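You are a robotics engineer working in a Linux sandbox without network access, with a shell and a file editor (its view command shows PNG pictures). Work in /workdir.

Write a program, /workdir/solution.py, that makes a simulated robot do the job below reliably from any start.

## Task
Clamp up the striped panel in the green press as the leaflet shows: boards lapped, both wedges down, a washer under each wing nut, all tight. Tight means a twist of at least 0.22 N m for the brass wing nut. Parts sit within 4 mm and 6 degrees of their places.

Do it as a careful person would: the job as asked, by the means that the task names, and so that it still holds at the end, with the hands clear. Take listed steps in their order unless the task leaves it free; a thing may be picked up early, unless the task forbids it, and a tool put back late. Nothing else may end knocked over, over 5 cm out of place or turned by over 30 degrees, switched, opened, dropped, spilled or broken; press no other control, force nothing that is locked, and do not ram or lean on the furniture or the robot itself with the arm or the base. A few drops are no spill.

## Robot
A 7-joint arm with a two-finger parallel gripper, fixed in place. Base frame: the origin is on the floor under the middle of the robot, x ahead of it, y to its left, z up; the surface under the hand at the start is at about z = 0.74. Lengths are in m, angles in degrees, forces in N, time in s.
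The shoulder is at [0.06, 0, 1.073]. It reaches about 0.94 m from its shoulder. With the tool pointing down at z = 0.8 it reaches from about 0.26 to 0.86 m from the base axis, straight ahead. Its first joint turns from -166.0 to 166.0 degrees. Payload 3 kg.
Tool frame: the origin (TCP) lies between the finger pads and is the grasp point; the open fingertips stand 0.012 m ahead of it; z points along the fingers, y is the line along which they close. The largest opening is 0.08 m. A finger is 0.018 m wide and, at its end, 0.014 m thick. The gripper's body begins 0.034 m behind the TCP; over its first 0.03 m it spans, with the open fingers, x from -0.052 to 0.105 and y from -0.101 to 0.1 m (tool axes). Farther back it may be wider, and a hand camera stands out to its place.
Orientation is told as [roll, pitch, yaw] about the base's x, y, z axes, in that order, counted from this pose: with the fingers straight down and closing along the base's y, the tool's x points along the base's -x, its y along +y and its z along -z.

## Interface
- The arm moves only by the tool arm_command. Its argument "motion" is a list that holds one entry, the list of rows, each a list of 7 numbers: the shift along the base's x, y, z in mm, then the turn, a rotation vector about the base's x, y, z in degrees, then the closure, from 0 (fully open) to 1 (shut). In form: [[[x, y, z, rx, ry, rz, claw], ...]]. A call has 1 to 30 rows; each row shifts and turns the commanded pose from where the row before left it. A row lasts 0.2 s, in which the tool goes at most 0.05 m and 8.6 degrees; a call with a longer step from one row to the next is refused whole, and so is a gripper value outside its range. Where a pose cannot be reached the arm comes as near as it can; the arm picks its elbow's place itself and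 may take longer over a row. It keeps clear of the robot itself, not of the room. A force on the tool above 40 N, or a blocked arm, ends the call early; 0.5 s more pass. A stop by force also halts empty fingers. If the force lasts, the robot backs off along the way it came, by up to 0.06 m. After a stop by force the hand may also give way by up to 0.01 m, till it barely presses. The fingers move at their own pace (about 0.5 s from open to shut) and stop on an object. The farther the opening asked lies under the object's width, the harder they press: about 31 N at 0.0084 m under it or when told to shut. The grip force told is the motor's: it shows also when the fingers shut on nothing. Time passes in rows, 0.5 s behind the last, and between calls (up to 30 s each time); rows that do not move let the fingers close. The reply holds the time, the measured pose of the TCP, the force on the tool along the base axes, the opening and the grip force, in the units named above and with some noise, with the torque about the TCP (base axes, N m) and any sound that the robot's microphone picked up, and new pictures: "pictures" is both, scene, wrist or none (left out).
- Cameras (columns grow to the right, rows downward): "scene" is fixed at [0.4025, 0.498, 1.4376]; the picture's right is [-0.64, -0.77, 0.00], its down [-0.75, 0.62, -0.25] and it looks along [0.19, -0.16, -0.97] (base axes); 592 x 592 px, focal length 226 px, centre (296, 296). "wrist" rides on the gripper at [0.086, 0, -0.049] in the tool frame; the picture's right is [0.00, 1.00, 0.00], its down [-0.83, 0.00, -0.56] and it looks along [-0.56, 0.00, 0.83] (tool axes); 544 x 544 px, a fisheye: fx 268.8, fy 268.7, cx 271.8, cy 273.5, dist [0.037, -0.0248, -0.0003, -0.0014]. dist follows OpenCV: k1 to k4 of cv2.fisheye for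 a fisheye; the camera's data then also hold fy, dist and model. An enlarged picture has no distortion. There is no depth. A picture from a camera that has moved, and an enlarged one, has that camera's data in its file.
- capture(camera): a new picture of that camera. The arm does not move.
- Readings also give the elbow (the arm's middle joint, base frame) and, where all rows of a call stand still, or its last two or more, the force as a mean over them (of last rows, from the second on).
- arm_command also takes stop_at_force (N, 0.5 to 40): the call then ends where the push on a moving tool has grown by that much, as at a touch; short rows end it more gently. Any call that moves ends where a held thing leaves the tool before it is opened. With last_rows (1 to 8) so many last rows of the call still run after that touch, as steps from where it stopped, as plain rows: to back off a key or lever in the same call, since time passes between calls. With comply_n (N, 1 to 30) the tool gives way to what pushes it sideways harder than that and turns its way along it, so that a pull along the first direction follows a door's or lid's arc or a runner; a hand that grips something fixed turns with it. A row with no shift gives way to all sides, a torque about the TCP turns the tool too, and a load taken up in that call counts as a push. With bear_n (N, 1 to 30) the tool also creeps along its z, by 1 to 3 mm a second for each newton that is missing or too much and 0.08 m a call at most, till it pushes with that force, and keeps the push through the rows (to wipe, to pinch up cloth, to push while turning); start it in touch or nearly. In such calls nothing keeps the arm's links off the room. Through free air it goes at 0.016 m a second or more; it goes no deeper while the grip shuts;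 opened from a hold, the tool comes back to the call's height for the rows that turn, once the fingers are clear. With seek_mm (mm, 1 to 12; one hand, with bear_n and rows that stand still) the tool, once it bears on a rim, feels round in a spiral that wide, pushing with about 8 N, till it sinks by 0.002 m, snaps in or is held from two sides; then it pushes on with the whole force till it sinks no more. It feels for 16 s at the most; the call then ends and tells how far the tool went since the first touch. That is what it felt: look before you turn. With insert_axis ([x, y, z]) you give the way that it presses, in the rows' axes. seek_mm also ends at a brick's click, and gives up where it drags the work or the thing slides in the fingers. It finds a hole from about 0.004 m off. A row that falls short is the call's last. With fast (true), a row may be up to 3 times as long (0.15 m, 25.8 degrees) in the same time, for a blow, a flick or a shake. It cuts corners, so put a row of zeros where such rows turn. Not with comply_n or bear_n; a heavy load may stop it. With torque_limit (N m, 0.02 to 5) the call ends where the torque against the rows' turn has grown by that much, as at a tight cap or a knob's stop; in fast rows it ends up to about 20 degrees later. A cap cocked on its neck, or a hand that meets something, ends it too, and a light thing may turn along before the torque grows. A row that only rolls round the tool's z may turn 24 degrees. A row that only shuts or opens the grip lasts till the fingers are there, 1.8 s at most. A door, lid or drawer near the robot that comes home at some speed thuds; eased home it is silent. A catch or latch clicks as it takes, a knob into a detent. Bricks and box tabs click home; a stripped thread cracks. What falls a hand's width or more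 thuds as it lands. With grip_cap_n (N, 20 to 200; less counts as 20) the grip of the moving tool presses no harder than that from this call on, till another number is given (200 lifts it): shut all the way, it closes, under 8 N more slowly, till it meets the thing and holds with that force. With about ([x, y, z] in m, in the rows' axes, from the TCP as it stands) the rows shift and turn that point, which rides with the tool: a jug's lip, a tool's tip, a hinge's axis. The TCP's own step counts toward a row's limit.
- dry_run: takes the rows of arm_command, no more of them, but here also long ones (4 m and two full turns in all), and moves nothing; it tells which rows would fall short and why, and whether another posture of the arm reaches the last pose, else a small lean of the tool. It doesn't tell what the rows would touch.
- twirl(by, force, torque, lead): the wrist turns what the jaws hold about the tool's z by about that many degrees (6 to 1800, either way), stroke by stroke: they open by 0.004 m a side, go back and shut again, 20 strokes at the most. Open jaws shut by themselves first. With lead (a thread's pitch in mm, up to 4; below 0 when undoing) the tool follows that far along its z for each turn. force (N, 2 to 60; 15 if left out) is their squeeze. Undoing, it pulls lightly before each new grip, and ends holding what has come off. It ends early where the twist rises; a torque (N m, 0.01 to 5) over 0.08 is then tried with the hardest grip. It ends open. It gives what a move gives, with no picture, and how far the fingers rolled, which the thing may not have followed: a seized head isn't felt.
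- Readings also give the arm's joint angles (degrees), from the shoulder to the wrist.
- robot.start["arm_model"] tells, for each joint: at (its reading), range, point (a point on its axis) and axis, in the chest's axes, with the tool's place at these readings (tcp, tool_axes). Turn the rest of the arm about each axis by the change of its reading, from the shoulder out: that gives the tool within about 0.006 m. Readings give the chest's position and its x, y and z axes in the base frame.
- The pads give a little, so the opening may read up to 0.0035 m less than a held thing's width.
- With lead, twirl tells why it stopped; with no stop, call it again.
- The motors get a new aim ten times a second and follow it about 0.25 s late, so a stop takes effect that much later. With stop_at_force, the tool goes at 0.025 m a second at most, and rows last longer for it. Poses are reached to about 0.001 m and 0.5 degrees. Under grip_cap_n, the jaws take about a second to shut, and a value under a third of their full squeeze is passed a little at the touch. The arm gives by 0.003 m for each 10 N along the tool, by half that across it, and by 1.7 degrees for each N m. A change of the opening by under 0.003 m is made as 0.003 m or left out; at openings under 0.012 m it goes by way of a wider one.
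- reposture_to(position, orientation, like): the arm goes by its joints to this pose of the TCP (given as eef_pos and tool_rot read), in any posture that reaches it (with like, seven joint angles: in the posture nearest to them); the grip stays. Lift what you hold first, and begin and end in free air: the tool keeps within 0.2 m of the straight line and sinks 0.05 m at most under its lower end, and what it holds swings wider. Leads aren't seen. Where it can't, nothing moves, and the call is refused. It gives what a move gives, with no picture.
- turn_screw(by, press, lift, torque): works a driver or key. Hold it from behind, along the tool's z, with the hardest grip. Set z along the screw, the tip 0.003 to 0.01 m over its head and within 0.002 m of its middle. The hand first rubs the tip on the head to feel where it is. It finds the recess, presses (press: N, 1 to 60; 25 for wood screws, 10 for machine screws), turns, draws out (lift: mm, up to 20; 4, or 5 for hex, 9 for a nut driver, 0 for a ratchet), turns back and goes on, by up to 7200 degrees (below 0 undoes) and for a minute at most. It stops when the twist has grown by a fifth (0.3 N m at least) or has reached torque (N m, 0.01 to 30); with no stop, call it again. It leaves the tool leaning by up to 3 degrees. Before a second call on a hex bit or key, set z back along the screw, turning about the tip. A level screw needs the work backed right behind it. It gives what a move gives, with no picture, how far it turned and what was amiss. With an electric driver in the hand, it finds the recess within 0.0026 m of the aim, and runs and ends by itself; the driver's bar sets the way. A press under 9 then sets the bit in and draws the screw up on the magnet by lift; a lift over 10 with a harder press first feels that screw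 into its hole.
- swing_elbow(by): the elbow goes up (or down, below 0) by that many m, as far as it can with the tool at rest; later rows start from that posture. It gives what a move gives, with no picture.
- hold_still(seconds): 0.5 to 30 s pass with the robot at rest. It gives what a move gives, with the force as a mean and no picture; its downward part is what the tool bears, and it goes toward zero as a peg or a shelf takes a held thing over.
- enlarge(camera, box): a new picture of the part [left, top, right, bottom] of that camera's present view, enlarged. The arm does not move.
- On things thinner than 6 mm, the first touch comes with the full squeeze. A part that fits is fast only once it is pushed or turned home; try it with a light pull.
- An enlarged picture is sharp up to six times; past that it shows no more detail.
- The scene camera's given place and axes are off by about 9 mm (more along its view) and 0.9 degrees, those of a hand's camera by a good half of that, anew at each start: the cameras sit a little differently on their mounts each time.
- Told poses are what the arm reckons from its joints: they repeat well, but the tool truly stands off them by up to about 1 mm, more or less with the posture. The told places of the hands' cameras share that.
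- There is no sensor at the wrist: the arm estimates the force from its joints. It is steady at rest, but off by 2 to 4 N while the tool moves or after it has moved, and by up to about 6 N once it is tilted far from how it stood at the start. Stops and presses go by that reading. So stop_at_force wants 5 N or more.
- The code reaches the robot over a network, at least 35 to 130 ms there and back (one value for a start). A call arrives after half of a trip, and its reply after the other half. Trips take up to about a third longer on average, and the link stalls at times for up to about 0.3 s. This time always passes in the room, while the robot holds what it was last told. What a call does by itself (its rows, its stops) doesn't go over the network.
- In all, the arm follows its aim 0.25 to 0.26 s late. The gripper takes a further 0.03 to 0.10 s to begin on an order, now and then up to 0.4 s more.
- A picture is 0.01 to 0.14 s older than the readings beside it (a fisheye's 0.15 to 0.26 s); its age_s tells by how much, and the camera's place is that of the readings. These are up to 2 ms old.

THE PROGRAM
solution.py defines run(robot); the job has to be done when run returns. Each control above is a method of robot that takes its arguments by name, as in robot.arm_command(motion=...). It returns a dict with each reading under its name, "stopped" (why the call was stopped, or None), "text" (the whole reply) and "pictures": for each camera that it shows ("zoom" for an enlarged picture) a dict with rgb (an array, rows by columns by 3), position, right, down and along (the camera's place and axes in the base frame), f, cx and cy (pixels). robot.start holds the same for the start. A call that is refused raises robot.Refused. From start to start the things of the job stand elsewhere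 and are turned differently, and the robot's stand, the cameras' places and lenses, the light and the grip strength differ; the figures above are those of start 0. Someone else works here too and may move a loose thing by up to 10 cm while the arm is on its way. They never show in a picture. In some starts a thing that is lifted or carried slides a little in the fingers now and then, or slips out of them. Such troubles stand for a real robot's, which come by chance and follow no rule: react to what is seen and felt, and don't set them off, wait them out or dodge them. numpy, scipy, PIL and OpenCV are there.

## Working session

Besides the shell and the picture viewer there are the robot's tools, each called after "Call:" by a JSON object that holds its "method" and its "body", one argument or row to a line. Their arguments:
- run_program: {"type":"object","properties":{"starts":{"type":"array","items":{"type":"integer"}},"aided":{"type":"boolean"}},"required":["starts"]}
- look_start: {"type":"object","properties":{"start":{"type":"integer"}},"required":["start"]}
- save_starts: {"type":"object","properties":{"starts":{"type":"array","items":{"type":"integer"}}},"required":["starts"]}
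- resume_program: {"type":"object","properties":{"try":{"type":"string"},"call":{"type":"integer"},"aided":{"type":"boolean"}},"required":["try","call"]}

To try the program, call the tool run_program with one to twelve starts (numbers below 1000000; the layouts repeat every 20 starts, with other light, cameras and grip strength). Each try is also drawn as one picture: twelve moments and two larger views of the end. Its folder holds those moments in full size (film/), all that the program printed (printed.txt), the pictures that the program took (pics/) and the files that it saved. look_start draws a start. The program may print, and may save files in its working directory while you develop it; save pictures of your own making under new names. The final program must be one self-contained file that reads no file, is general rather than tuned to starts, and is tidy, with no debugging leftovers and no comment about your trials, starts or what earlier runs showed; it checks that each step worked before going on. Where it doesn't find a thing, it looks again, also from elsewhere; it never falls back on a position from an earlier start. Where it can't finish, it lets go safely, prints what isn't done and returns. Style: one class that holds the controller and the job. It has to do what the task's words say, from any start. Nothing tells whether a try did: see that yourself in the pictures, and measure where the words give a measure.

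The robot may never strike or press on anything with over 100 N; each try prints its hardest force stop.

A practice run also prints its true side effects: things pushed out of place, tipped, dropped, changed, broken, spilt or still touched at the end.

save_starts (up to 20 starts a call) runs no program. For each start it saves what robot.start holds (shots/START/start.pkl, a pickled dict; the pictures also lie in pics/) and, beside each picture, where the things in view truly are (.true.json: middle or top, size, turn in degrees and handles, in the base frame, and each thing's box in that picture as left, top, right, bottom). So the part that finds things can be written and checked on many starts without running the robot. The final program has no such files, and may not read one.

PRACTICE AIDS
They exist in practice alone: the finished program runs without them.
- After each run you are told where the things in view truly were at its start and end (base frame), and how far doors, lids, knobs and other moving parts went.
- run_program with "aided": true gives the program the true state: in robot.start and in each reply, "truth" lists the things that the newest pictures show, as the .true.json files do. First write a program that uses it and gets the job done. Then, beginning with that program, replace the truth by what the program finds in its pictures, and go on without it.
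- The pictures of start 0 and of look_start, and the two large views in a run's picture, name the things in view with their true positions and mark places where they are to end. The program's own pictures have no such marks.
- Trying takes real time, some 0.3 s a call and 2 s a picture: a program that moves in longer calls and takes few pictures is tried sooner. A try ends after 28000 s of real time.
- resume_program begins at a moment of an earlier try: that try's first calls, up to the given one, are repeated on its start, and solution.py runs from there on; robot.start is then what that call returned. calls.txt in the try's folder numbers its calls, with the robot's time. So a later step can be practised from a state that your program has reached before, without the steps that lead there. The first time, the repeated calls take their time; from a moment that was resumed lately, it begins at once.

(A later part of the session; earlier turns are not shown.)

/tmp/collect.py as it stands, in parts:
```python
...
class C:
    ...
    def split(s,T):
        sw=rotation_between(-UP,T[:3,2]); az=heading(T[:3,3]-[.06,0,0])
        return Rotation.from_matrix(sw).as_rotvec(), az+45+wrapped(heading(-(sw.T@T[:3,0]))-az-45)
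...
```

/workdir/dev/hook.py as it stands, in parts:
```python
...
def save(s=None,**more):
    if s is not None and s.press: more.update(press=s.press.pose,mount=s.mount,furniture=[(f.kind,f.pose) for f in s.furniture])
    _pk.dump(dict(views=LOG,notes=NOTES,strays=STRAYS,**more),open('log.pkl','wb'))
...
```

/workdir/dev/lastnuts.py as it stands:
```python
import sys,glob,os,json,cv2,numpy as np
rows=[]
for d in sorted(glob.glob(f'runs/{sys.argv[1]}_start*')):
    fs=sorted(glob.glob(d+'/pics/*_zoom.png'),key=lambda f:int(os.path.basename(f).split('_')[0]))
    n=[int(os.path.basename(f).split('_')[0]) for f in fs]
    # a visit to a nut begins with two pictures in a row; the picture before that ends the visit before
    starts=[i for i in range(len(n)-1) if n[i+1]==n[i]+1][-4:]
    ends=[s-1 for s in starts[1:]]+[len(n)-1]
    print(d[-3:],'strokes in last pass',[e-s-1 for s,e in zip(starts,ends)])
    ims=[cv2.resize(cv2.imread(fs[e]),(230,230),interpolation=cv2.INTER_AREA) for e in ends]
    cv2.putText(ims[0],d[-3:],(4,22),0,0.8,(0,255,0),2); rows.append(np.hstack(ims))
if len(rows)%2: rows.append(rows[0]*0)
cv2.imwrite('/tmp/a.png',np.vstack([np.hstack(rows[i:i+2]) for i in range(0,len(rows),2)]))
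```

Call:
{"method": "run_program", "body": {
  "starts": [216,217,218,219,220,221,222,223,224,225,226,227]
}}

```text
start 216: the program ran to its end; ended at 2485 s after 1575 calls; force stops 0; side effects: none; picture: runs/063_start216/film.png
truly, at the start (base frame, m): walnut edge board middle [0.446, 0.492, 0.755], turned -96.0 degrees; pale lapped board middle [0.507, 0.726, 0.755], turned -87.0 degrees; walnut lapped board middle [0.235, 0.596, 0.755], turned 10.0 degrees; pale lapped board middle [0.441, 0.562, 0.755], turned -80.0 degrees; walnut lapped board middle [0.431, 0.625, 0.755], turned -80.0 degrees; pale edge board middle [0.304, 0.607, 0.755], turned 10.0 degrees; beech wedge middle [0.176, 0.462, 0.751], turned -83.0 degrees; beech wedge middle [0.28, 0.48, 0.774], turned -180.0 degrees; oak caul middle [0.443, 0.058, 0.756], turned 6.0 degrees; thick washer middle [0.485, -0.144, 0.758], turned -84.0 degrees; oak caul middle [0.448, 0.011, 0.756], turned 6.0 degrees; thick washer middle [0.524, -0.14, 0.758], turned -84.0 degrees; oak caul middle [0.453, -0.037, 0.756], turned 6.0 degrees; thick washer middle [0.563, -0.136, 0.758], turned -84.0 degrees; oak caul middle [0.447, -0.089, 0.756], turned -178.0 degrees; thick washer middle [0.603, -0.131, 0.758], turned -84.0 degrees
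truly, at the end (base frame, m): walnut edge board middle [0.401, 0.346, 0.783], turned -81.0 degrees; pale lapped board middle [0.415, 0.257, 0.783], turned -81.0 degrees; walnut lapped board middle [0.41, 0.287, 0.783], turned 99.0 degrees; pale lapped board middle [0.405, 0.316, 0.783], turned -81.0 degrees; walnut lapped board middle [0.419, 0.228, 0.783], turned -81.0 degrees; pale edge board middle [0.423, 0.197, 0.783], turned -81.0 degrees; beech wedge middle [0.406, 0.164, 0.786], turned 99.0 degrees; beech wedge middle [0.449, 0.17, 0.786], turned 98.0 degrees; oak caul middle [0.358, 0.256, 0.798], turned 98.0 degrees; thick washer middle [0.377, 0.125, 0.808], turned -104.0 degrees; oak caul middle [0.357, 0.255, 0.768], turned 98.0 degrees; thick washer middle [0.45, 0.403, 0.808], turned -59.0 degrees; oak caul middle [0.469, 0.272, 0.768], turned 98.0 degrees; thick washer middle [0.339, 0.386, 0.808], turned -60.0 degrees; oak caul middle [0.469, 0.271, 0.798], turned -82.0 degrees; thick washer middle [0.488, 0.141, 0.807], turned 122.0 degrees
A try with the lapped board failed: the arm was stopped on its way: stopped in row 5: the held thing left the tool; the commanded pose is now the measured one.
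A try with the lapped board failed: the arm was stopped on its way: stopped in row 16: the held thing left the tool; the commanded pose is now the measured one.
A try with the wedge failed: the arm was stopped on its way: stopped in row 4: the held thing left the tool; the commanded pose is now the measured one.
A try with the nut failed: the arm was stopped on its way: stopped in row 14: the held thing left the tool; the commanded pose is now the measured one.
A try with the nut failed: the fingers did not close on the nut.
The wing nuts bear twists of 0.63, 0.90, 0.60, 0.65 N m.
The panel is clamped up.

start 217: the program ran to its end; ended at 1798 s after 1183 calls; force stops 0; side effects: none; picture: runs/063_start217/film.png
truly, at the start (base frame, m): walnut edge board middle [0.59, -0.039, 0.755], turned -138.0 degrees; pale lapped board middle [0.849, 0.019, 0.755], turned -162.0 degrees; walnut lapped board middle [0.581, 0.158, 0.755], turned -44.0 degrees; pale lapped board middle [0.675, -0.029, 0.755], turned -134.0 degrees; walnut lapped board middle [0.72, 0.017, 0.755], turned -134.0 degrees; pale edge board middle [0.631, 0.109, 0.755], turned -44.0 degrees; beech wedge middle [0.521, 0.062, 0.774], turned -94.0 degrees; beech wedge middle [0.41, 0.057, 0.752], turned 26.0 degrees; oak caul middle [0.254, -0.316, 0.756], turned -43.0 degrees; thick washer middle [0.127, -0.48, 0.758], turned -133.0 degrees; oak caul middle [0.221, -0.351, 0.756], turned -43.0 degrees; thick washer middle [0.156, -0.507, 0.758], turned -133.0 degrees; oak caul middle [0.188, -0.386, 0.756], turned -43.0 degrees; thick washer middle [0.185, -0.534, 0.758], turned -133.0 degrees; oak caul middle [0.155, -0.421, 0.756], turned -43.0 degrees; thick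 washer middle [0.214, -0.561, 0.758], turned -133.0 degrees
truly, at the end (base frame, m): walnut edge board middle [0.483, -0.135, 0.783], turned -136.0 degrees; pale lapped board middle [0.418, -0.197, 0.783], turned -136.0 degrees; walnut lapped board middle [0.44, -0.177, 0.783], turned -136.0 degrees; pale lapped board middle [0.461, -0.156, 0.783], turned -136.0 degrees; walnut lapped board middle [0.398, -0.218, 0.783], turned -136.0 degrees; pale edge board middle [0.376, -0.239, 0.783], turned -136.0 degrees; beech wedge middle [0.368, -0.276, 0.786], turned 44.0 degrees; beech wedge middle [0.338, -0.244, 0.786], turned -136.0 degrees; oak caul middle [0.384, -0.153, 0.798], turned 44.0 degrees; thick washer middle [0.289, -0.244, 0.807], turned -111.0 degrees; oak caul middle [0.463, -0.233, 0.768], turned 44.0 degrees; thick washer middle [0.367, -0.325, 0.808], turned -149.0 degrees; oak caul middle [0.383, -0.152, 0.768], turned 44.0 degrees; thick washer middle [0.479, -0.061, 0.808], turned -150.0 degrees; oak caul middle [0.461, -0.233, 0.798], turned 44.0 degrees; thick washer middle [0.557, -0.141, 0.808], turned -112.0 degrees
The wing nuts bear twists of 0.76, 0.95, 0.52, 0.71 N m.
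The panel is clamped up.

start 218: the program ran to its end; ended at 1605 s after 1124 calls; force stops 0; side effects: none; picture: runs/063_start218/film.png
truly, at the start (base frame, m): walnut edge board middle [0.25, 0.633, 0.755], turned -45.0 degrees; pale lapped board middle [0.115, 0.769, 0.755], turned -45.0 degrees; walnut lapped board middle [-0.044, 0.652, 0.755], turned 58.0 degrees; pale lapped board middle [0.205, 0.678, 0.755], turned -45.0 degrees; walnut lapped board middle [0.16, 0.724, 0.755], turned -45.0 degrees; pale edge board middle [0.066, 0.637, 0.755], turned 45.0 degrees; beech wedge middle [0.07, 0.45, 0.766], turned 124.0 degrees; beech wedge middle [0.04, 0.507, 0.774], turned 97.0 degrees; oak caul middle [0.443, 0.262, 0.748], turned 28.0 degrees; thick washer middle [0.612, 0.073, 0.758], turned -57.0 degrees; oak caul middle [0.509, 0.194, 0.756], turned 33.0 degrees; thick washer middle [0.645, 0.095, 0.758], turned -57.0 degrees; oak caul middle [0.535, 0.154, 0.756], turned 33.0 degrees; thick washer middle [0.678, 0.117, 0.758], turned -57.0 degrees; oak caul middle [0.561, 0.114, 0.756], turned 33.0 degrees; thick washer middle [0.711, 0.139, 0.758], turned -57.0 degrees
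truly, at the end (base frame, m): walnut edge board middle [0.283, 0.477, 0.783], turned -50.0 degrees; pale lapped board middle [0.303, 0.455, 0.783], turned -50.0 degrees; walnut lapped board middle [0.322, 0.432, 0.783], turned -50.0 degrees; pale lapped board middle [0.341, 0.409, 0.783], turned -50.0 degrees; walnut lapped board middle [0.361, 0.387, 0.783], turned -50.0 degrees; pale edge board middle [0.38, 0.363, 0.783], turned -50.0 degrees; beech wedge middle [0.383, 0.325, 0.786], turned 130.0 degrees; beech wedge middle [0.416, 0.353, 0.786], turned 130.0 degrees; oak caul middle [0.293, 0.378, 0.798], turned 130.0 degrees; thick washer middle [0.379, 0.277, 0.808], turned -29.0 degrees; oak caul middle [0.379, 0.449, 0.768], turned 130.0 degrees; thick washer middle [0.294, 0.55, 0.808], turned -28.0 degrees; oak caul middle [0.294, 0.377, 0.768], turned 130.0 degrees; thick washer middle [0.209, 0.479, 0.808], turned -28.0 degrees; oak caul middle [0.379, 0.45, 0.798], turned 130.0 degrees; thick washer middle [0.465, 0.349, 0.808], turned -27.0 degrees
The wing nuts bear twists of 1.05, 0.83, 0.73, 0.61 N m.
The panel is clamped up.

start 219: the program ran to its end; ended at 1901 s after 1276 calls; force stops 0; side effects: none; picture: runs/063_start219/film.png
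truly, at the start (base frame, m): walnut edge board middle [0.458, 0.429, 0.755], turned -77.0 degrees; pale lapped board middle [0.415, 0.616, 0.755], turned -77.0 degrees; walnut lapped board middle [0.236, 0.513, 0.755], turned 13.0 degrees; pale lapped board middle [0.492, 0.509, 0.755], turned -74.0 degrees; walnut lapped board middle [0.429, 0.554, 0.755], turned -77.0 degrees; pale edge board middle [0.304, 0.528, 0.755], turned 13.0 degrees; beech wedge middle [0.334, 0.341, 0.755], turned 34.0 degrees; beech wedge middle [0.411, 0.361, 0.766], turned 27.0 degrees; oak caul middle [0.441, -0.04, 0.756], turned 5.0 degrees; thick washer middle [0.479, -0.244, 0.758], turned -85.0 degrees; oak caul middle [0.445, -0.088, 0.756], turned 5.0 degrees; thick washer middle [0.518, -0.241, 0.758], turned -85.0 degrees; oak caul middle [0.449, -0.136, 0.756], turned 5.0 degrees; thick washer middle [0.557, -0.237, 0.758], turned -85.0 degrees; oak caul middle [0.453, -0.184, 0.756], turned 5.0 degrees; thick washer middle [0.597, -0.234, 0.758], turned -85.0 degrees
truly, at the end (base frame, m): walnut edge board middle [0.41, 0.249, 0.783], turned -84.0 degrees; pale lapped board middle [0.42, 0.16, 0.783], turned -84.0 degrees; walnut lapped board middle [0.417, 0.189, 0.783], turned -84.0 degrees; pale lapped board middle [0.413, 0.219, 0.783], turned -84.0 degrees; walnut lapped board middle [0.423, 0.13, 0.783], turned -84.0 degrees; pale edge board middle [0.426, 0.1, 0.783], turned -84.0 degrees; beech wedge middle [0.407, 0.067, 0.786], turned 95.0 degrees; beech wedge middle [0.451, 0.071, 0.786], turned -84.0 degrees; oak caul middle [0.364, 0.161, 0.798], turned 96.0 degrees; thick washer middle [0.35, 0.291, 0.808], turned -109.0 degrees; oak caul middle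 [0.475, 0.171, 0.768], turned 96.0 degrees; thick washer middle [0.489, 0.04, 0.807], turned -63.0 degrees; oak caul middle [0.475, 0.171, 0.798], turned 96.0 degrees; thick washer middle [0.376, 0.028, 0.807], turned -63.0 degrees; oak caul middle [0.363, 0.16, 0.768], turned 96.0 degrees; thick washer middle [0.46, 0.303, 0.808], turned 118.0 degrees
A try with the caul failed: the caul is no longer where it was.
A try with the washer failed: the fingers did not get round the washer.
The wing nuts bear twists of 0.65, 0.62, 0.52, 0.77 N m.
The panel is clamped up.

start 220: the program ran to its end; ended at 1606 s after 1147 calls; force stops 0; side effects: none; picture: runs/063_start220/film.png
truly, at the start (base frame, m): walnut edge board middle [0.543, 0.47, 0.755], turned -82.0 degrees; pale lapped board middle [0.517, 0.66, 0.755], turned -82.0 degrees; walnut lapped board middle [0.288, 0.632, 0.755], turned -1.0 degrees; pale lapped board middle [0.534, 0.534, 0.755], turned -82.0 degrees; walnut lapped board middle [0.525, 0.597, 0.755], turned -82.0 degrees; pale edge board middle [0.398, 0.583, 0.755], turned 8.0 degrees; beech wedge middle [0.335, 0.464, 0.774], turned -123.0 degrees; beech wedge middle [0.321, 0.414, 0.774], turned 31.0 degrees; oak caul middle [0.536, 0.021, 0.756], turned 2.0 degrees; thick washer middle [0.564, -0.184, 0.758], turned -88.0 degrees; oak caul middle [0.538, -0.027, 0.756], turned 2.0 degrees; thick washer middle [0.604, -0.182, 0.758], turned -88.0 degrees; oak caul middle [0.54, -0.075, 0.756], turned 2.0 degrees; thick washer middle [0.643, -0.18, 0.758], turned -88.0 degrees; oak caul middle [0.542, -0.123, 0.756], turned 2.0 degrees; thick washer middle [0.683, -0.179, 0.758], turned -88.0 degrees
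truly, at the end (base frame, m): walnut edge board middle [0.501, 0.325, 0.783], turned -83.0 degrees; pale lapped board middle [0.511, 0.236, 0.783], turned -84.0 degrees; walnut lapped board middle [0.508, 0.266, 0.783], turned -83.0 degrees; pale lapped board middle [0.504, 0.295, 0.783], turned -83.0 degrees; walnut lapped board middle [0.514, 0.207, 0.783], turned -84.0 degrees; pale edge board middle [0.518, 0.177, 0.783], turned -83.0 degrees; beech wedge middle [0.543, 0.149, 0.786], turned -84.0 degrees; beech wedge middle [0.499, 0.143, 0.786], turned -84.0 degrees; oak caul middle [0.454, 0.235, 0.798], turned 96.0 degrees; thick washer middle [0.581, 0.118, 0.807], turned -81.0 degrees; oak caul middle [0.565, 0.249, 0.798], turned 96.0 degrees; thick washer middle [0.469, 0.105, 0.808], turned -106.0 degrees; oak caul middle [0.454, 0.237, 0.768], turned 97.0 degrees; thick washer middle [0.551, 0.38, 0.808], turned -80.0 degrees; oak caul middle [0.565, 0.249, 0.768], turned 96.0 degrees; thick washer middle [0.439, 0.367, 0.808], turned 110.0 degrees
A try with the first board failed: the first board is no longer where it was.
The wing nuts bear twists of 0.47, 0.81, 0.73, 0.63 N m.
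The panel is clamped up.

start 221: the program ran to its end; ended at 1797 s after 1230 calls; force stops 0; side effects: none; picture: runs/063_start221/film.png
truly, at the start (base frame, m): walnut edge board middle [0.494, 0.459, 0.755], turned -85.0 degrees; pale lapped board middle [0.478, 0.651, 0.755], turned -85.0 degrees; walnut lapped board middle [0.272, 0.636, 0.755], turned 3.0 degrees; pale lapped board middle [0.489, 0.523, 0.755], turned -85.0 degrees; walnut lapped board middle [0.484, 0.587, 0.755], turned -85.0 degrees; pale edge board middle [0.351, 0.614, 0.755], turned 4.0 degrees; beech wedge middle [0.382, 0.427, 0.774], turned -24.0 degrees; beech wedge middle [0.3, 0.363, 0.752], turned -104.0 degrees; oak caul middle [0.461, 0.021, 0.756], turned 6.0 degrees; thick washer middle [0.479, -0.196, 0.758], turned -86.0 degrees; oak caul middle [0.539, -0.025, 0.756], turned 3.0 degrees; thick washer middle [0.518, -0.193, 0.758], turned -86.0 degrees; oak caul middle [0.451, -0.088, 0.756], turned 4.0 degrees; thick washer middle [0.558, -0.19, 0.758], turned -86.0 degrees; oak caul middle [0.455, -0.135, 0.756], turned 4.0 degrees; thick washer middle [0.597, -0.188, 0.758], turned -86.0 degrees
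truly, at the end (base frame, m): walnut edge board middle [0.442, 0.304, 0.783], turned -86.0 degrees; pale lapped board middle [0.449, 0.215, 0.783], turned -86.0 degrees; walnut lapped board middle [0.447, 0.244, 0.783], turned -86.0 degrees; pale lapped board middle [0.444, 0.274, 0.783], turned -86.0 degrees; walnut lapped board middle [0.452, 0.185, 0.783], turned -86.0 degrees; pale edge board middle [0.454, 0.155, 0.783], turned -86.0 degrees; beech wedge middle [0.477, 0.126, 0.786], turned -85.0 degrees; beech wedge middle [0.434, 0.122, 0.786], turned -86.0 degrees; oak caul middle [0.392, 0.216, 0.798], turned 94.0 degrees; thick washer middle [0.383, 0.348, 0.808], turned -64.0 degrees; oak caul middle [0.504, 0.225, 0.798], turned 94.0 degrees; thick washer middle [0.493, 0.357, 0.808], turned -63.0 degrees; oak caul middle [0.392, 0.216, 0.768], turned 94.0 degrees; thick washer middle [0.514, 0.094, 0.808], turned -63.0 degrees; oak caul middle [0.504, 0.225, 0.768], turned 94.0 degrees; thick washer middle [0.402, 0.086, 0.808], turned -63.0 degrees
The wing nuts bear twists of 0.66, 0.72, 0.69, 0.55 N m.
The panel is clamped up.

start 222: the program ran to its end; ended at 1760 s after 1213 calls; force stops 0; side effects: none; picture: runs/063_start222/film.png
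truly, at the start (base frame, m): walnut edge board middle [0.514, 0.323, 0.755], turned -85.0 degrees; pale lapped board middle [0.556, 0.524, 0.755], turned 111.0 degrees; walnut lapped board middle [0.305, 0.438, 0.755], turned 5.0 degrees; pale lapped board middle [0.606, 0.396, 0.754], turned -83.0 degrees; walnut lapped board middle [0.503, 0.451, 0.755], turned -85.0 degrees; pale edge board middle [0.36, 0.474, 0.755], turned -170.0 degrees; beech wedge middle [0.375, 0.297, 0.774], turned -174.0 degrees; beech wedge middle [0.403, 0.352, 0.774], turned -67.0 degrees; oak caul middle [0.471, -0.118, 0.756], turned 4.0 degrees; thick washer middle [0.504, -0.323, 0.758], turned -86.0 degrees; oak caul middle [0.474, -0.166, 0.756], turned 4.0 degrees; thick washer middle [0.543, -0.32, 0.758], turned -86.0 degrees; oak caul middle [0.477, -0.214, 0.756], turned 4.0 degrees; thick washer middle [0.582, -0.318, 0.758], turned -86.0 degrees; oak caul middle [0.48, -0.262, 0.756], turned 4.0 degrees; thick washer middle [0.622, -0.315, 0.758], turned -86.0 degrees
truly, at the end (base frame, m): walnut edge board middle [0.46, 0.181, 0.783], turned -87.0 degrees; pale lapped board middle [0.463, 0.151, 0.783], turned -87.0 degrees; walnut lapped board middle [0.464, 0.121, 0.783], turned -87.0 degrees; pale lapped board middle [0.465, 0.091, 0.783], turned -87.0 degrees; walnut lapped board middle [0.467, 0.062, 0.783], turned -87.0 degrees; pale edge board middle [0.468, 0.031, 0.783], turned -87.0 degrees; beech wedge middle [0.492, 0.002, 0.786], turned 93.0 degrees; beech wedge middle [0.448, -0.001, 0.786], turned 93.0 degrees; oak caul middle [0.41, 0.094, 0.798], turned 93.0 degrees; thick washer middle [0.528, -0.031, 0.807], turned -67.0 degrees; oak caul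 middle [0.521, 0.1, 0.798], turned 93.0 degrees; thick washer middle [0.402, 0.226, 0.808], turned -111.0 degrees; oak caul middle [0.409, 0.094, 0.768], turned 93.0 degrees; thick washer middle [0.416, -0.037, 0.807], turned -62.0 degrees; oak caul middle [0.521, 0.101, 0.768], turned 93.0 degrees; thick washer middle [0.514, 0.232, 0.808], turned -111.0 degrees
A try with the caul failed: the caul is no longer where it was.
The wing nuts bear twists of 0.63, 0.82, 0.69, 0.97 N m.
The panel is clamped up.

start 223: the program ran to its end; ended at 1743 s after 1232 calls; force stops 0; side effects: none; picture: runs/063_start223/film.png
truly, at the start (base frame, m): walnut edge board middle [0.525, 0.332, 0.755], turned -87.0 degrees; pale lapped board middle [0.505, 0.557, 0.754], turned 97.0 degrees; walnut lapped board middle [0.286, 0.435, 0.755], turned 15.0 degrees; pale lapped board middle [0.521, 0.396, 0.755], turned -87.0 degrees; walnut lapped board middle [0.517, 0.46, 0.755], turned -87.0 degrees; pale edge board middle [0.389, 0.456, 0.755], turned 3.0 degrees; beech wedge middle [0.397, 0.329, 0.774], turned -87.0 degrees; beech wedge middle [0.358, 0.316, 0.774], turned 115.0 degrees; oak caul middle [0.5, -0.11, 0.756], turned 4.0 degrees; thick washer middle [0.534, -0.314, 0.758], turned -86.0 degrees; oak caul middle [0.503, -0.158, 0.756], turned 4.0 degrees; thick washer middle [0.574, -0.311, 0.758], turned -86.0 degrees; oak caul middle [0.507, -0.205, 0.756], turned 4.0 degrees; thick washer middle [0.613, -0.308, 0.758], turned -86.0 degrees; oak caul middle [0.51, -0.253, 0.756], turned 4.0 degrees; thick washer middle [0.653, -0.305, 0.758], turned -86.0 degrees
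truly, at the end (base frame, m): walnut edge board middle [0.47, 0.203, 0.783], turned -85.0 degrees; pale lapped board middle [0.478, 0.114, 0.783], turned -85.0 degrees; walnut lapped board middle [0.475, 0.144, 0.783], turned -85.0 degrees; pale lapped board middle [0.473, 0.173, 0.783], turned -85.0 degrees; walnut lapped board middle [0.481, 0.084, 0.783], turned -85.0 degrees; pale edge board middle [0.483, 0.055, 0.783], turned -85.0 degrees; beech wedge middle [0.508, 0.026, 0.786], turned 96.0 degrees; beech wedge middle [0.464, 0.022, 0.786], turned 98.0 degrees; oak caul middle [0.421, 0.115, 0.798], turned -85.0 degrees; thick washer middle [0.434, -0.017, 0.807], turned -96.0 degrees; oak caul middle [0.533, 0.125, 0.798], turned 95.0 degrees; thick washer middle [0.521, 0.257, 0.808], turned -79.0 degrees; oak caul middle [0.533, 0.126, 0.768], turned 95.0 degrees; thick washer middle [0.545, -0.006, 0.807], turned -80.0 degrees; oak caul middle [0.42, 0.115, 0.768], turned 95.0 degrees; thick washer middle [0.409, 0.246, 0.808], turned -81.0 degrees
The wing nuts bear twists of 0.86, 1.02, 0.76, 0.57 N m.
The panel is clamped up.

start 224: the program ran to its end; ended at 1737 s after 1164 calls; force stops 0; side effects: none; picture: runs/063_start224/film.png
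truly, at the start (base frame, m): walnut edge board middle [0.482, 0.423, 0.755], turned -83.0 degrees; pale lapped board middle [0.52, 0.643, 0.755], turned -66.0 degrees; walnut lapped board middle [0.238, 0.578, 0.755], turned 155.0 degrees; pale lapped board middle [0.474, 0.487, 0.755], turned -83.0 degrees; walnut lapped board middle [0.466, 0.55, 0.755], turned -83.0 degrees; pale edge board middle [0.338, 0.538, 0.755], turned 7.0 degrees; beech wedge middle [0.392, 0.628, 0.774], turned -60.0 degrees; beech wedge middle [0.246, 0.377, 0.774], turned -2.0 degrees; oak caul middle [0.398, -0.024, 0.756], turned 6.0 degrees; thick washer middle [0.439, -0.226, 0.758], turned -84.0 degrees; oak caul middle [0.403, -0.071, 0.756], turned 6.0 degrees; thick washer middle [0.479, -0.222, 0.758], turned -84.0 degrees; oak caul middle [0.408, -0.119, 0.756], turned 6.0 degrees; thick washer middle [0.518, -0.218, 0.758], turned -84.0 degrees; oak caul middle [0.413, -0.167, 0.756], turned 6.0 degrees; thick washer middle [0.557, -0.214, 0.758], turned -84.0 degrees
truly, at the end (base frame, m): walnut edge board middle [0.418, 0.263, 0.783], turned -87.0 degrees; pale lapped board middle [0.423, 0.174, 0.783], turned -87.0 degrees; walnut lapped board middle [0.422, 0.204, 0.783], turned -87.0 degrees; pale lapped board middle [0.42, 0.234, 0.783], turned -87.0 degrees; walnut lapped board middle [0.424, 0.144, 0.783], turned -87.0 degrees; pale edge board middle [0.427, 0.114, 0.783], turned -87.0 degrees; beech wedge middle [0.406, 0.082, 0.786], turned 94.0 degrees; beech wedge middle [0.45, 0.085, 0.786], turned -87.0 degrees; oak caul middle [0.367, 0.177, 0.798], turned 94.0 degrees; thick washer middle [0.358, 0.309, 0.808], turned -79.0 degrees; oak caul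 middle [0.366, 0.177, 0.768], turned 93.0 degrees; thick washer middle [0.375, 0.046, 0.807], turned -81.0 degrees; oak caul middle [0.479, 0.184, 0.768], turned 93.0 degrees; thick washer middle [0.486, 0.052, 0.807], turned -80.0 degrees; oak caul middle [0.479, 0.184, 0.798], turned 93.0 degrees; thick washer middle [0.47, 0.316, 0.808], turned -80.0 degrees
The wing nuts bear twists of 0.68, 0.75, 0.62, 0.65 N m.
The panel is clamped up.

start 225: the program ran to its end; ended at 1853 s after 1250 calls; force stops 0; side effects: none; picture: runs/063_start225/film.png
truly, at the start (base frame, m): walnut edge board middle [0.56, 0.465, 0.755], turned -87.0 degrees; pale lapped board middle [0.55, 0.657, 0.755], turned -87.0 degrees; walnut lapped board middle [0.301, 0.561, 0.75], turned 3.0 degrees; pale lapped board middle [0.557, 0.529, 0.755], turned -87.0 degrees; walnut lapped board middle [0.553, 0.593, 0.755], turned -87.0 degrees; pale edge board middle [0.419, 0.564, 0.755], turned -9.0 degrees; beech wedge middle [0.446, 0.433, 0.774], turned -27.0 degrees; beech wedge middle [0.347, 0.436, 0.774], turned -154.0 degrees; oak caul middle [0.456, -0.003, 0.756], turned 1.0 degrees; thick washer middle [0.478, -0.208, 0.758], turned -89.0 degrees; oak caul middle [0.456, -0.051, 0.756], turned 1.0 degrees; thick washer middle [0.517, -0.208, 0.758], turned -89.0 degrees; oak caul middle [0.457, -0.099, 0.756], turned 1.0 degrees; thick washer middle [0.557, -0.208, 0.758], turned -89.0 degrees; oak caul middle [0.457, -0.147, 0.756], turned 1.0 degrees; thick washer middle [0.596, -0.207, 0.758], turned -89.0 degrees
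truly, at the end (base frame, m): walnut edge board middle [0.486, 0.302, 0.783], turned -92.0 degrees; pale lapped board middle [0.483, 0.213, 0.783], turned -92.0 degrees; walnut lapped board middle [0.482, 0.183, 0.783], turned -92.0 degrees; pale lapped board middle [0.484, 0.272, 0.783], turned -92.0 degrees; walnut lapped board middle [0.484, 0.242, 0.783], turned -92.0 degrees; pale edge board middle [0.481, 0.152, 0.783], turned -92.0 degrees; beech wedge middle [0.502, 0.121, 0.786], turned -92.0 degrees; beech wedge middle [0.458, 0.122, 0.786], turned 87.0 degrees; oak caul middle [0.538, 0.217, 0.798], turned -92.0 degrees; thick washer middle [0.535, 0.085, 0.808], turned -70.0 degrees; oak caul middle [0.539, 0.217, 0.768], turned 88.0 degrees; thick washer middle [0.423, 0.089, 0.808], turned -69.0 degrees; oak caul middle [0.427, 0.221, 0.798], turned 88.0 degrees; thick washer middle [0.432, 0.352, 0.808], turned -69.0 degrees; oak caul middle [0.427, 0.221, 0.768], turned 88.0 degrees; thick washer middle [0.543, 0.349, 0.808], turned -68.0 degrees
A try with the caul failed: the caul is no longer where it was.
The wing nuts bear twists of 0.80, 0.68, 0.73, 0.57 N m.
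The panel is clamped up.

start 226: the program ran to its end; ended at 1821 s after 1203 calls; force stops 0; side effects: none; picture: runs/063_start226/film.png
truly, at the start (base frame, m): walnut edge board middle [0.58, 0.294, 0.755], turned -97.0 degrees; pale lapped board middle [0.604, 0.485, 0.755], turned -97.0 degrees; walnut lapped board middle [0.4, 0.45, 0.755], turned -7.0 degrees; pale lapped board middle [0.588, 0.358, 0.755], turned -97.0 degrees; walnut lapped board middle [0.596, 0.421, 0.755], turned -97.0 degrees; pale edge board middle [0.456, 0.466, 0.755], turned 171.0 degrees; beech wedge middle [0.444, 0.257, 0.763], turned -95.0 degrees; beech wedge middle [0.401, 0.292, 0.774], turned -28.0 degrees; oak caul middle [0.452, -0.144, 0.756], turned -11.0 degrees; thick washer middle [0.433, -0.35, 0.758], turned -101.0 degrees; oak caul middle [0.443, -0.191, 0.756], turned -11.0 degrees; thick washer middle [0.472, -0.357, 0.758], turned -101.0 degrees; oak caul middle [0.434, -0.238, 0.756], turned -11.0 degrees; thick washer middle [0.511, -0.365, 0.758], turned -101.0 degrees; oak caul middle [0.425, -0.285, 0.756], turned -11.0 degrees; thick washer middle [0.549, -0.372, 0.758], turned -101.0 degrees
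truly, at the end (base frame, m): walnut edge board middle [0.496, 0.157, 0.783], turned -98.0 degrees; pale lapped board middle [0.483, 0.069, 0.783], turned -98.0 degrees; walnut lapped board middle [0.488, 0.098, 0.783], turned -98.0 degrees; pale lapped board middle [0.492, 0.128, 0.783], turned -98.0 degrees; walnut lapped board middle [0.48, 0.039, 0.783], turned -98.0 degrees; pale edge board middle [0.475, 0.009, 0.783], turned -97.0 degrees; beech wedge middle [0.45, -0.019, 0.786], turned 83.0 degrees; beech wedge middle [0.494, -0.024, 0.786], turned -97.0 degrees; oak caul middle [0.429, 0.082, 0.798], turned -97.0 degrees; thick washer middle [0.523, -0.063, 0.808], turned -74.0 degrees; oak caul middle [0.54, 0.067, 0.798], turned 83.0 degrees; thick washer middle [0.446, 0.214, 0.808], turned -76.0 degrees; oak caul middle [0.54, 0.067, 0.768], turned 82.0 degrees; thick washer middle [0.412, -0.049, 0.807], turned 106.0 degrees; oak caul middle [0.429, 0.083, 0.768], turned 83.0 degrees; thick washer middle [0.557, 0.199, 0.808], turned 103.0 degrees
The wing nuts bear twists of 0.74, 0.80, 0.60, 0.62 N m.
The panel is clamped up.

start 227: the program ran to its end; ended at 1905 s after 1298 calls; force stops 0; side effects: none; picture: runs/063_start227/film.png
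truly, at the start (base frame, m): walnut edge board middle [0.422, 0.49, 0.755], turned -77.0 degrees; pale lapped board middle [0.38, 0.678, 0.755], turned -77.0 degrees; walnut lapped board middle [0.16, 0.624, 0.755], turned -140.0 degrees; pale lapped board middle [0.408, 0.553, 0.755], turned -77.0 degrees; walnut lapped board middle [0.394, 0.615, 0.755], turned -77.0 degrees; pale edge board middle [0.268, 0.591, 0.755], turned 13.0 degrees; beech wedge middle [0.273, 0.475, 0.774], turned -117.0 degrees; beech wedge middle [0.31, 0.413, 0.762], turned -77.0 degrees; oak caul middle [0.441, 0.056, 0.756], turned 15.0 degrees; thick washer middle [0.513, -0.138, 0.758], turned -75.0 degrees; oak caul middle [0.454, 0.009, 0.756], turned 15.0 degrees; thick washer middle [0.551, -0.128, 0.758], turned -75.0 degrees; oak caul middle [0.466, -0.037, 0.756], turned 15.0 degrees; thick washer middle [0.589, -0.118, 0.758], turned -75.0 degrees; oak caul middle [0.478, -0.083, 0.756], turned 15.0 degrees; thick washer middle [0.628, -0.108, 0.758], turned -75.0 degrees
truly, at the end (base frame, m): walnut edge board middle [0.39, 0.337, 0.783], turned -78.0 degrees; pale lapped board middle [0.396, 0.308, 0.783], turned -78.0 degrees; walnut lapped board middle [0.415, 0.221, 0.783], turned -78.0 degrees; pale lapped board middle [0.409, 0.25, 0.783], turned -78.0 degrees; walnut lapped board middle [0.402, 0.279, 0.783], turned -78.0 degrees; pale edge board middle [0.422, 0.191, 0.783], turned -78.0 degrees; beech wedge middle [0.449, 0.166, 0.786], turned 102.0 degrees; beech wedge middle [0.406, 0.156, 0.786], turned 102.0 degrees; oak caul middle [0.353, 0.244, 0.798], turned 102.0 degrees; thick washer middle [0.434, 0.397, 0.808], turned -54.0 degrees; oak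 caul middle [0.462, 0.268, 0.798], turned 102.0 degrees; thick washer middle [0.381, 0.115, 0.807], turned -55.0 degrees; oak caul middle [0.461, 0.268, 0.768], turned 102.0 degrees; thick washer middle [0.49, 0.139, 0.808], turned -54.0 degrees; oak caul middle [0.352, 0.244, 0.768], turned 102.0 degrees; thick washer middle [0.324, 0.372, 0.808], turned -54.0 degrees
The wing nuts bear twists of 0.50, 0.99, 0.60, 0.43 N m.
The panel is clamped up.
```

```bash
cd /workdir && cmp solution.py dev/final_candidate_063.py && echo same && wc -l solution.py && ls runs | tail -15 && ls runs/063_start216 && cat runs/063_start216/printed.txt | head -60
```

```text
same
2402 solution.py
060_start207
061_start207
062_start207
063_start216
063_start217
063_start218
063_start219
063_start220
063_start221
063_start222
063_start223
063_start224
063_start225
063_start226
063_start227
calls.txt
film
film.png
pics
printed.txt
solution.py
A try with the lapped board failed: the arm was stopped on its way: stopped in row 5: the held thing left the tool; the commanded pose is now the measured one.
A try with the lapped board failed: the arm was stopped on its way: stopped in row 16: the held thing left the tool; the commanded pose is now the measured one.
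A try with the wedge failed: the arm was stopped on its way: stopped in row 4: the held thing left the tool; the commanded pose is now the measured one.
A try with the nut failed: the arm was stopped on its way: stopped in row 14: the held thing left the tool; the commanded pose is now the measured one.
A try with the nut failed: the fingers did not close on the nut.
The wing nuts bear twists of 0.63, 0.90, 0.60, 0.65 N m.
The panel is clamped up.
```

View /workdir/runs/063_start216/film.png

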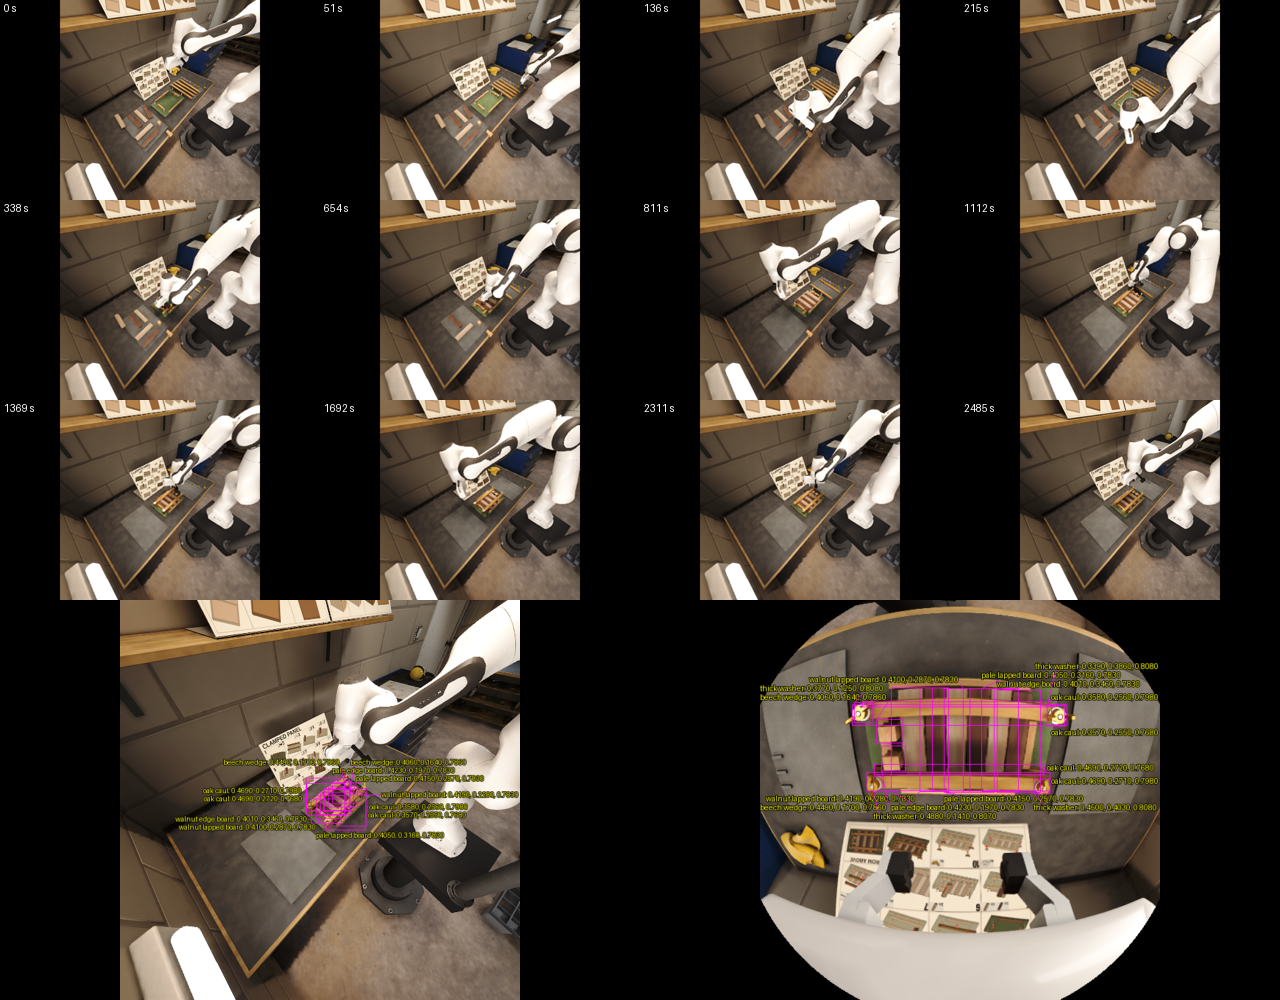

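```bash
cd /workdir && ls runs/063_start216/pics | grep png | head -120 | tr '\n' ' '; echo; grep -n "left the tool" runs/063_start216/calls.txt | head; sed -n 1,5p runs/063_start216/calls.txt | cut -c1-200; python3 dev/lastnuts.py 063; ls -la /tmp/a.png
```

```text
000_scene.png 000_wrist.png 002_zoom.png 003_wrist.png 005_zoom.png 008_zoom.png 010_zoom.png 013_zoom.png 016_zoom.png 018_zoom.png 021_zoom.png 023_zoom.png 026_zoom.png 028_zoom.png 031_zoom.png 034_zoom.png 036_zoom.png 039_zoom.png 042_zoom.png 044_zoom.png 047_zoom.png 050_zoom.png 052_zoom.png 055_zoom.png 057_zoom.png 060_zoom.png 062_zoom.png 066_zoom.png 068_zoom.png 071_zoom.png 073_zoom.png 076_zoom.png 078_zoom.png 081_zoom.png 083_zoom.png 085_zoom.png 088_zoom.png 090_zoom.png 092_zoom.png 095_zoom.png 097_zoom.png 099_zoom.png 1021_zoom.png 1026_zoom.png 102_zoom.png 1037_zoom.png 1039_zoom.png 1041_zoom.png 1043_zoom.png 1045_zoom.png 1047_zoom.png 1049_zoom.png 104_zoom.png 1052_zoom.png 1054_zoom.png 1056_zoom.png 1061_zoom.png 1069_zoom.png 106_zoom.png 1071_zoom.png 1072_zoom.png 1074_zoom.png 1080_zoom.png 1087_zoom.png 109_zoom.png 1114_zoom.png 111_zoom.png 1140_zoom.png 1142_zoom.png 1144_zoom.png 1146_zoom.png 1148_zoom.png 114_zoom.png 1150_zoom.png 1152_zoom.png 1156_zoom.png 1166_zoom.png 1168_zoom.png 116_zoom.png 1170_zoom.png 1172_zoom.png 1174_zoom.png 1176_zoom.png 1178_zoom.png 1180_zoom.png 1182_zoom.png 1184_zoom.png 1187_zoom.png 118_zoom.png 1194_zoom.png 1196_zoom.png 1201_zoom.png 1203_zoom.png 1206_zoom.png 1209_zoom.png 1217_zoom.png 1219_zoom.png 121_zoom.png 1224_zoom.png 1226_zoom.png 1228_zoom.png 1233_zoom.png 123_zoom.png 1241_zoom.png 1243_zoom.png 1244_zoom.png 1246_zoom.png 1257_zoom.png 125_zoom.png 1265_zoom.png 127_zoom.png 1291_zoom.png 130_zoom.png 1316_zoom.png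 1322_zoom.png 1327_zoom.png 1329_zoom.png 132_zoom.png 1331_zoom.png 1335_zoom.png 
1 2.0 s arm_command
2 2.1 s enlarge
3 2.2 s capture
4 4.2 s arm_command
5 4.3 s enlarge
216 strokes in last pass [1, 1, 1, 1]
217 strokes in last pass [1, 1, 1, 2]
218 strokes in last pass [1, 1, 1, 1]
219 strokes in last pass [1, 1, 1, 1]
220 strokes in last pass [1, 1, 1, 1]
221 strokes in last pass [1, 1, 1, 1]
222 strokes in last pass [1, 1, 1, 1]
223 strokes in last pass [1, 1, 1, 1]
224 strokes in last pass [1, 1, 1, 1]
225 strokes in last pass [1, 1, 1, 1]
226 strokes in last pass [1, 1, 1, 1]
227 strokes in last pass [1, 1, 1, 1]
-rw-r--r-- 1 agent agent 3633223 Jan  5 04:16 /tmp/a.png
```

View /tmp/a.png

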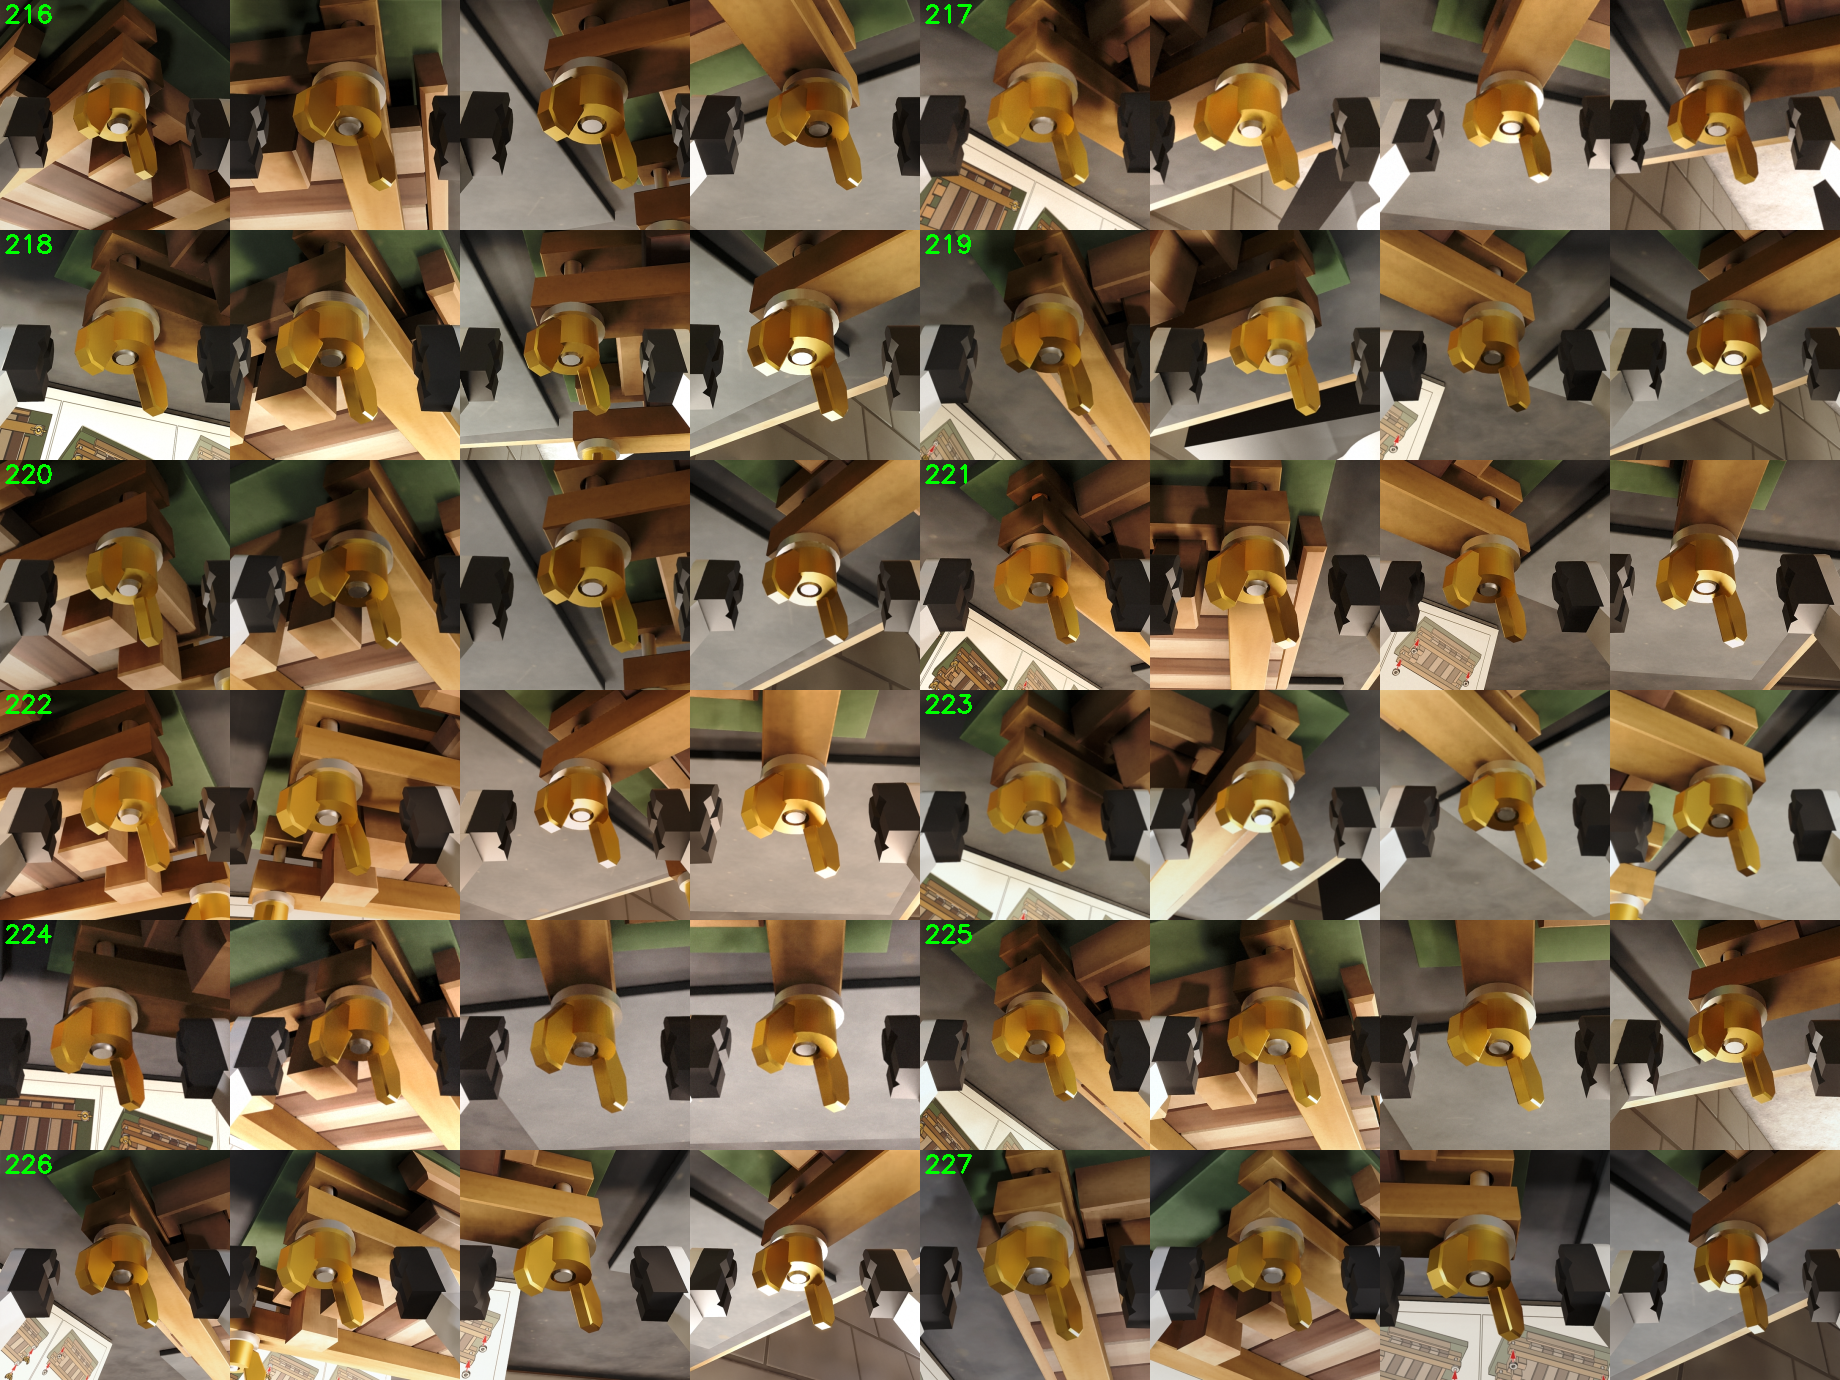

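```bash
cd /workdir && python3 - <<'E'
import glob,os,re
from PIL import Image, ImageDraw
calls={}
for l in open('runs/063_start216/calls.txt'):
    p=l.split()
    try: calls[int(p[0])]=float(p[1])
    except: pass
fs=sorted(glob.glob('runs/063_start216/pics/*_zoom.png'),key=lambda f:int(os.path.basename(f).split('_')[0]))
sel=[f for f in fs if 200<calls.get(int(os.path.basename(f).split('_')[0]),0)<830]
print(len(sel))
sel=sel[::2][:96]
W=160
im=Image.new('RGB',(W*12,W*((len(sel)+11)//12)))
d=ImageDraw.Draw(im)
for i,f in enumerate(sel):
    n=int(os.path.basename(f).split('_')[0])
    im.paste(Image.open(f).convert('RGB').resize((W,W)),(i%12*W,i//12*W))
    d.text((i%12*W+2,i//12*W+2),f"{n} {calls.get(n)}",fill=(0,255,0))
im.save('/tmp/b.png')
E
```

```text
107
```

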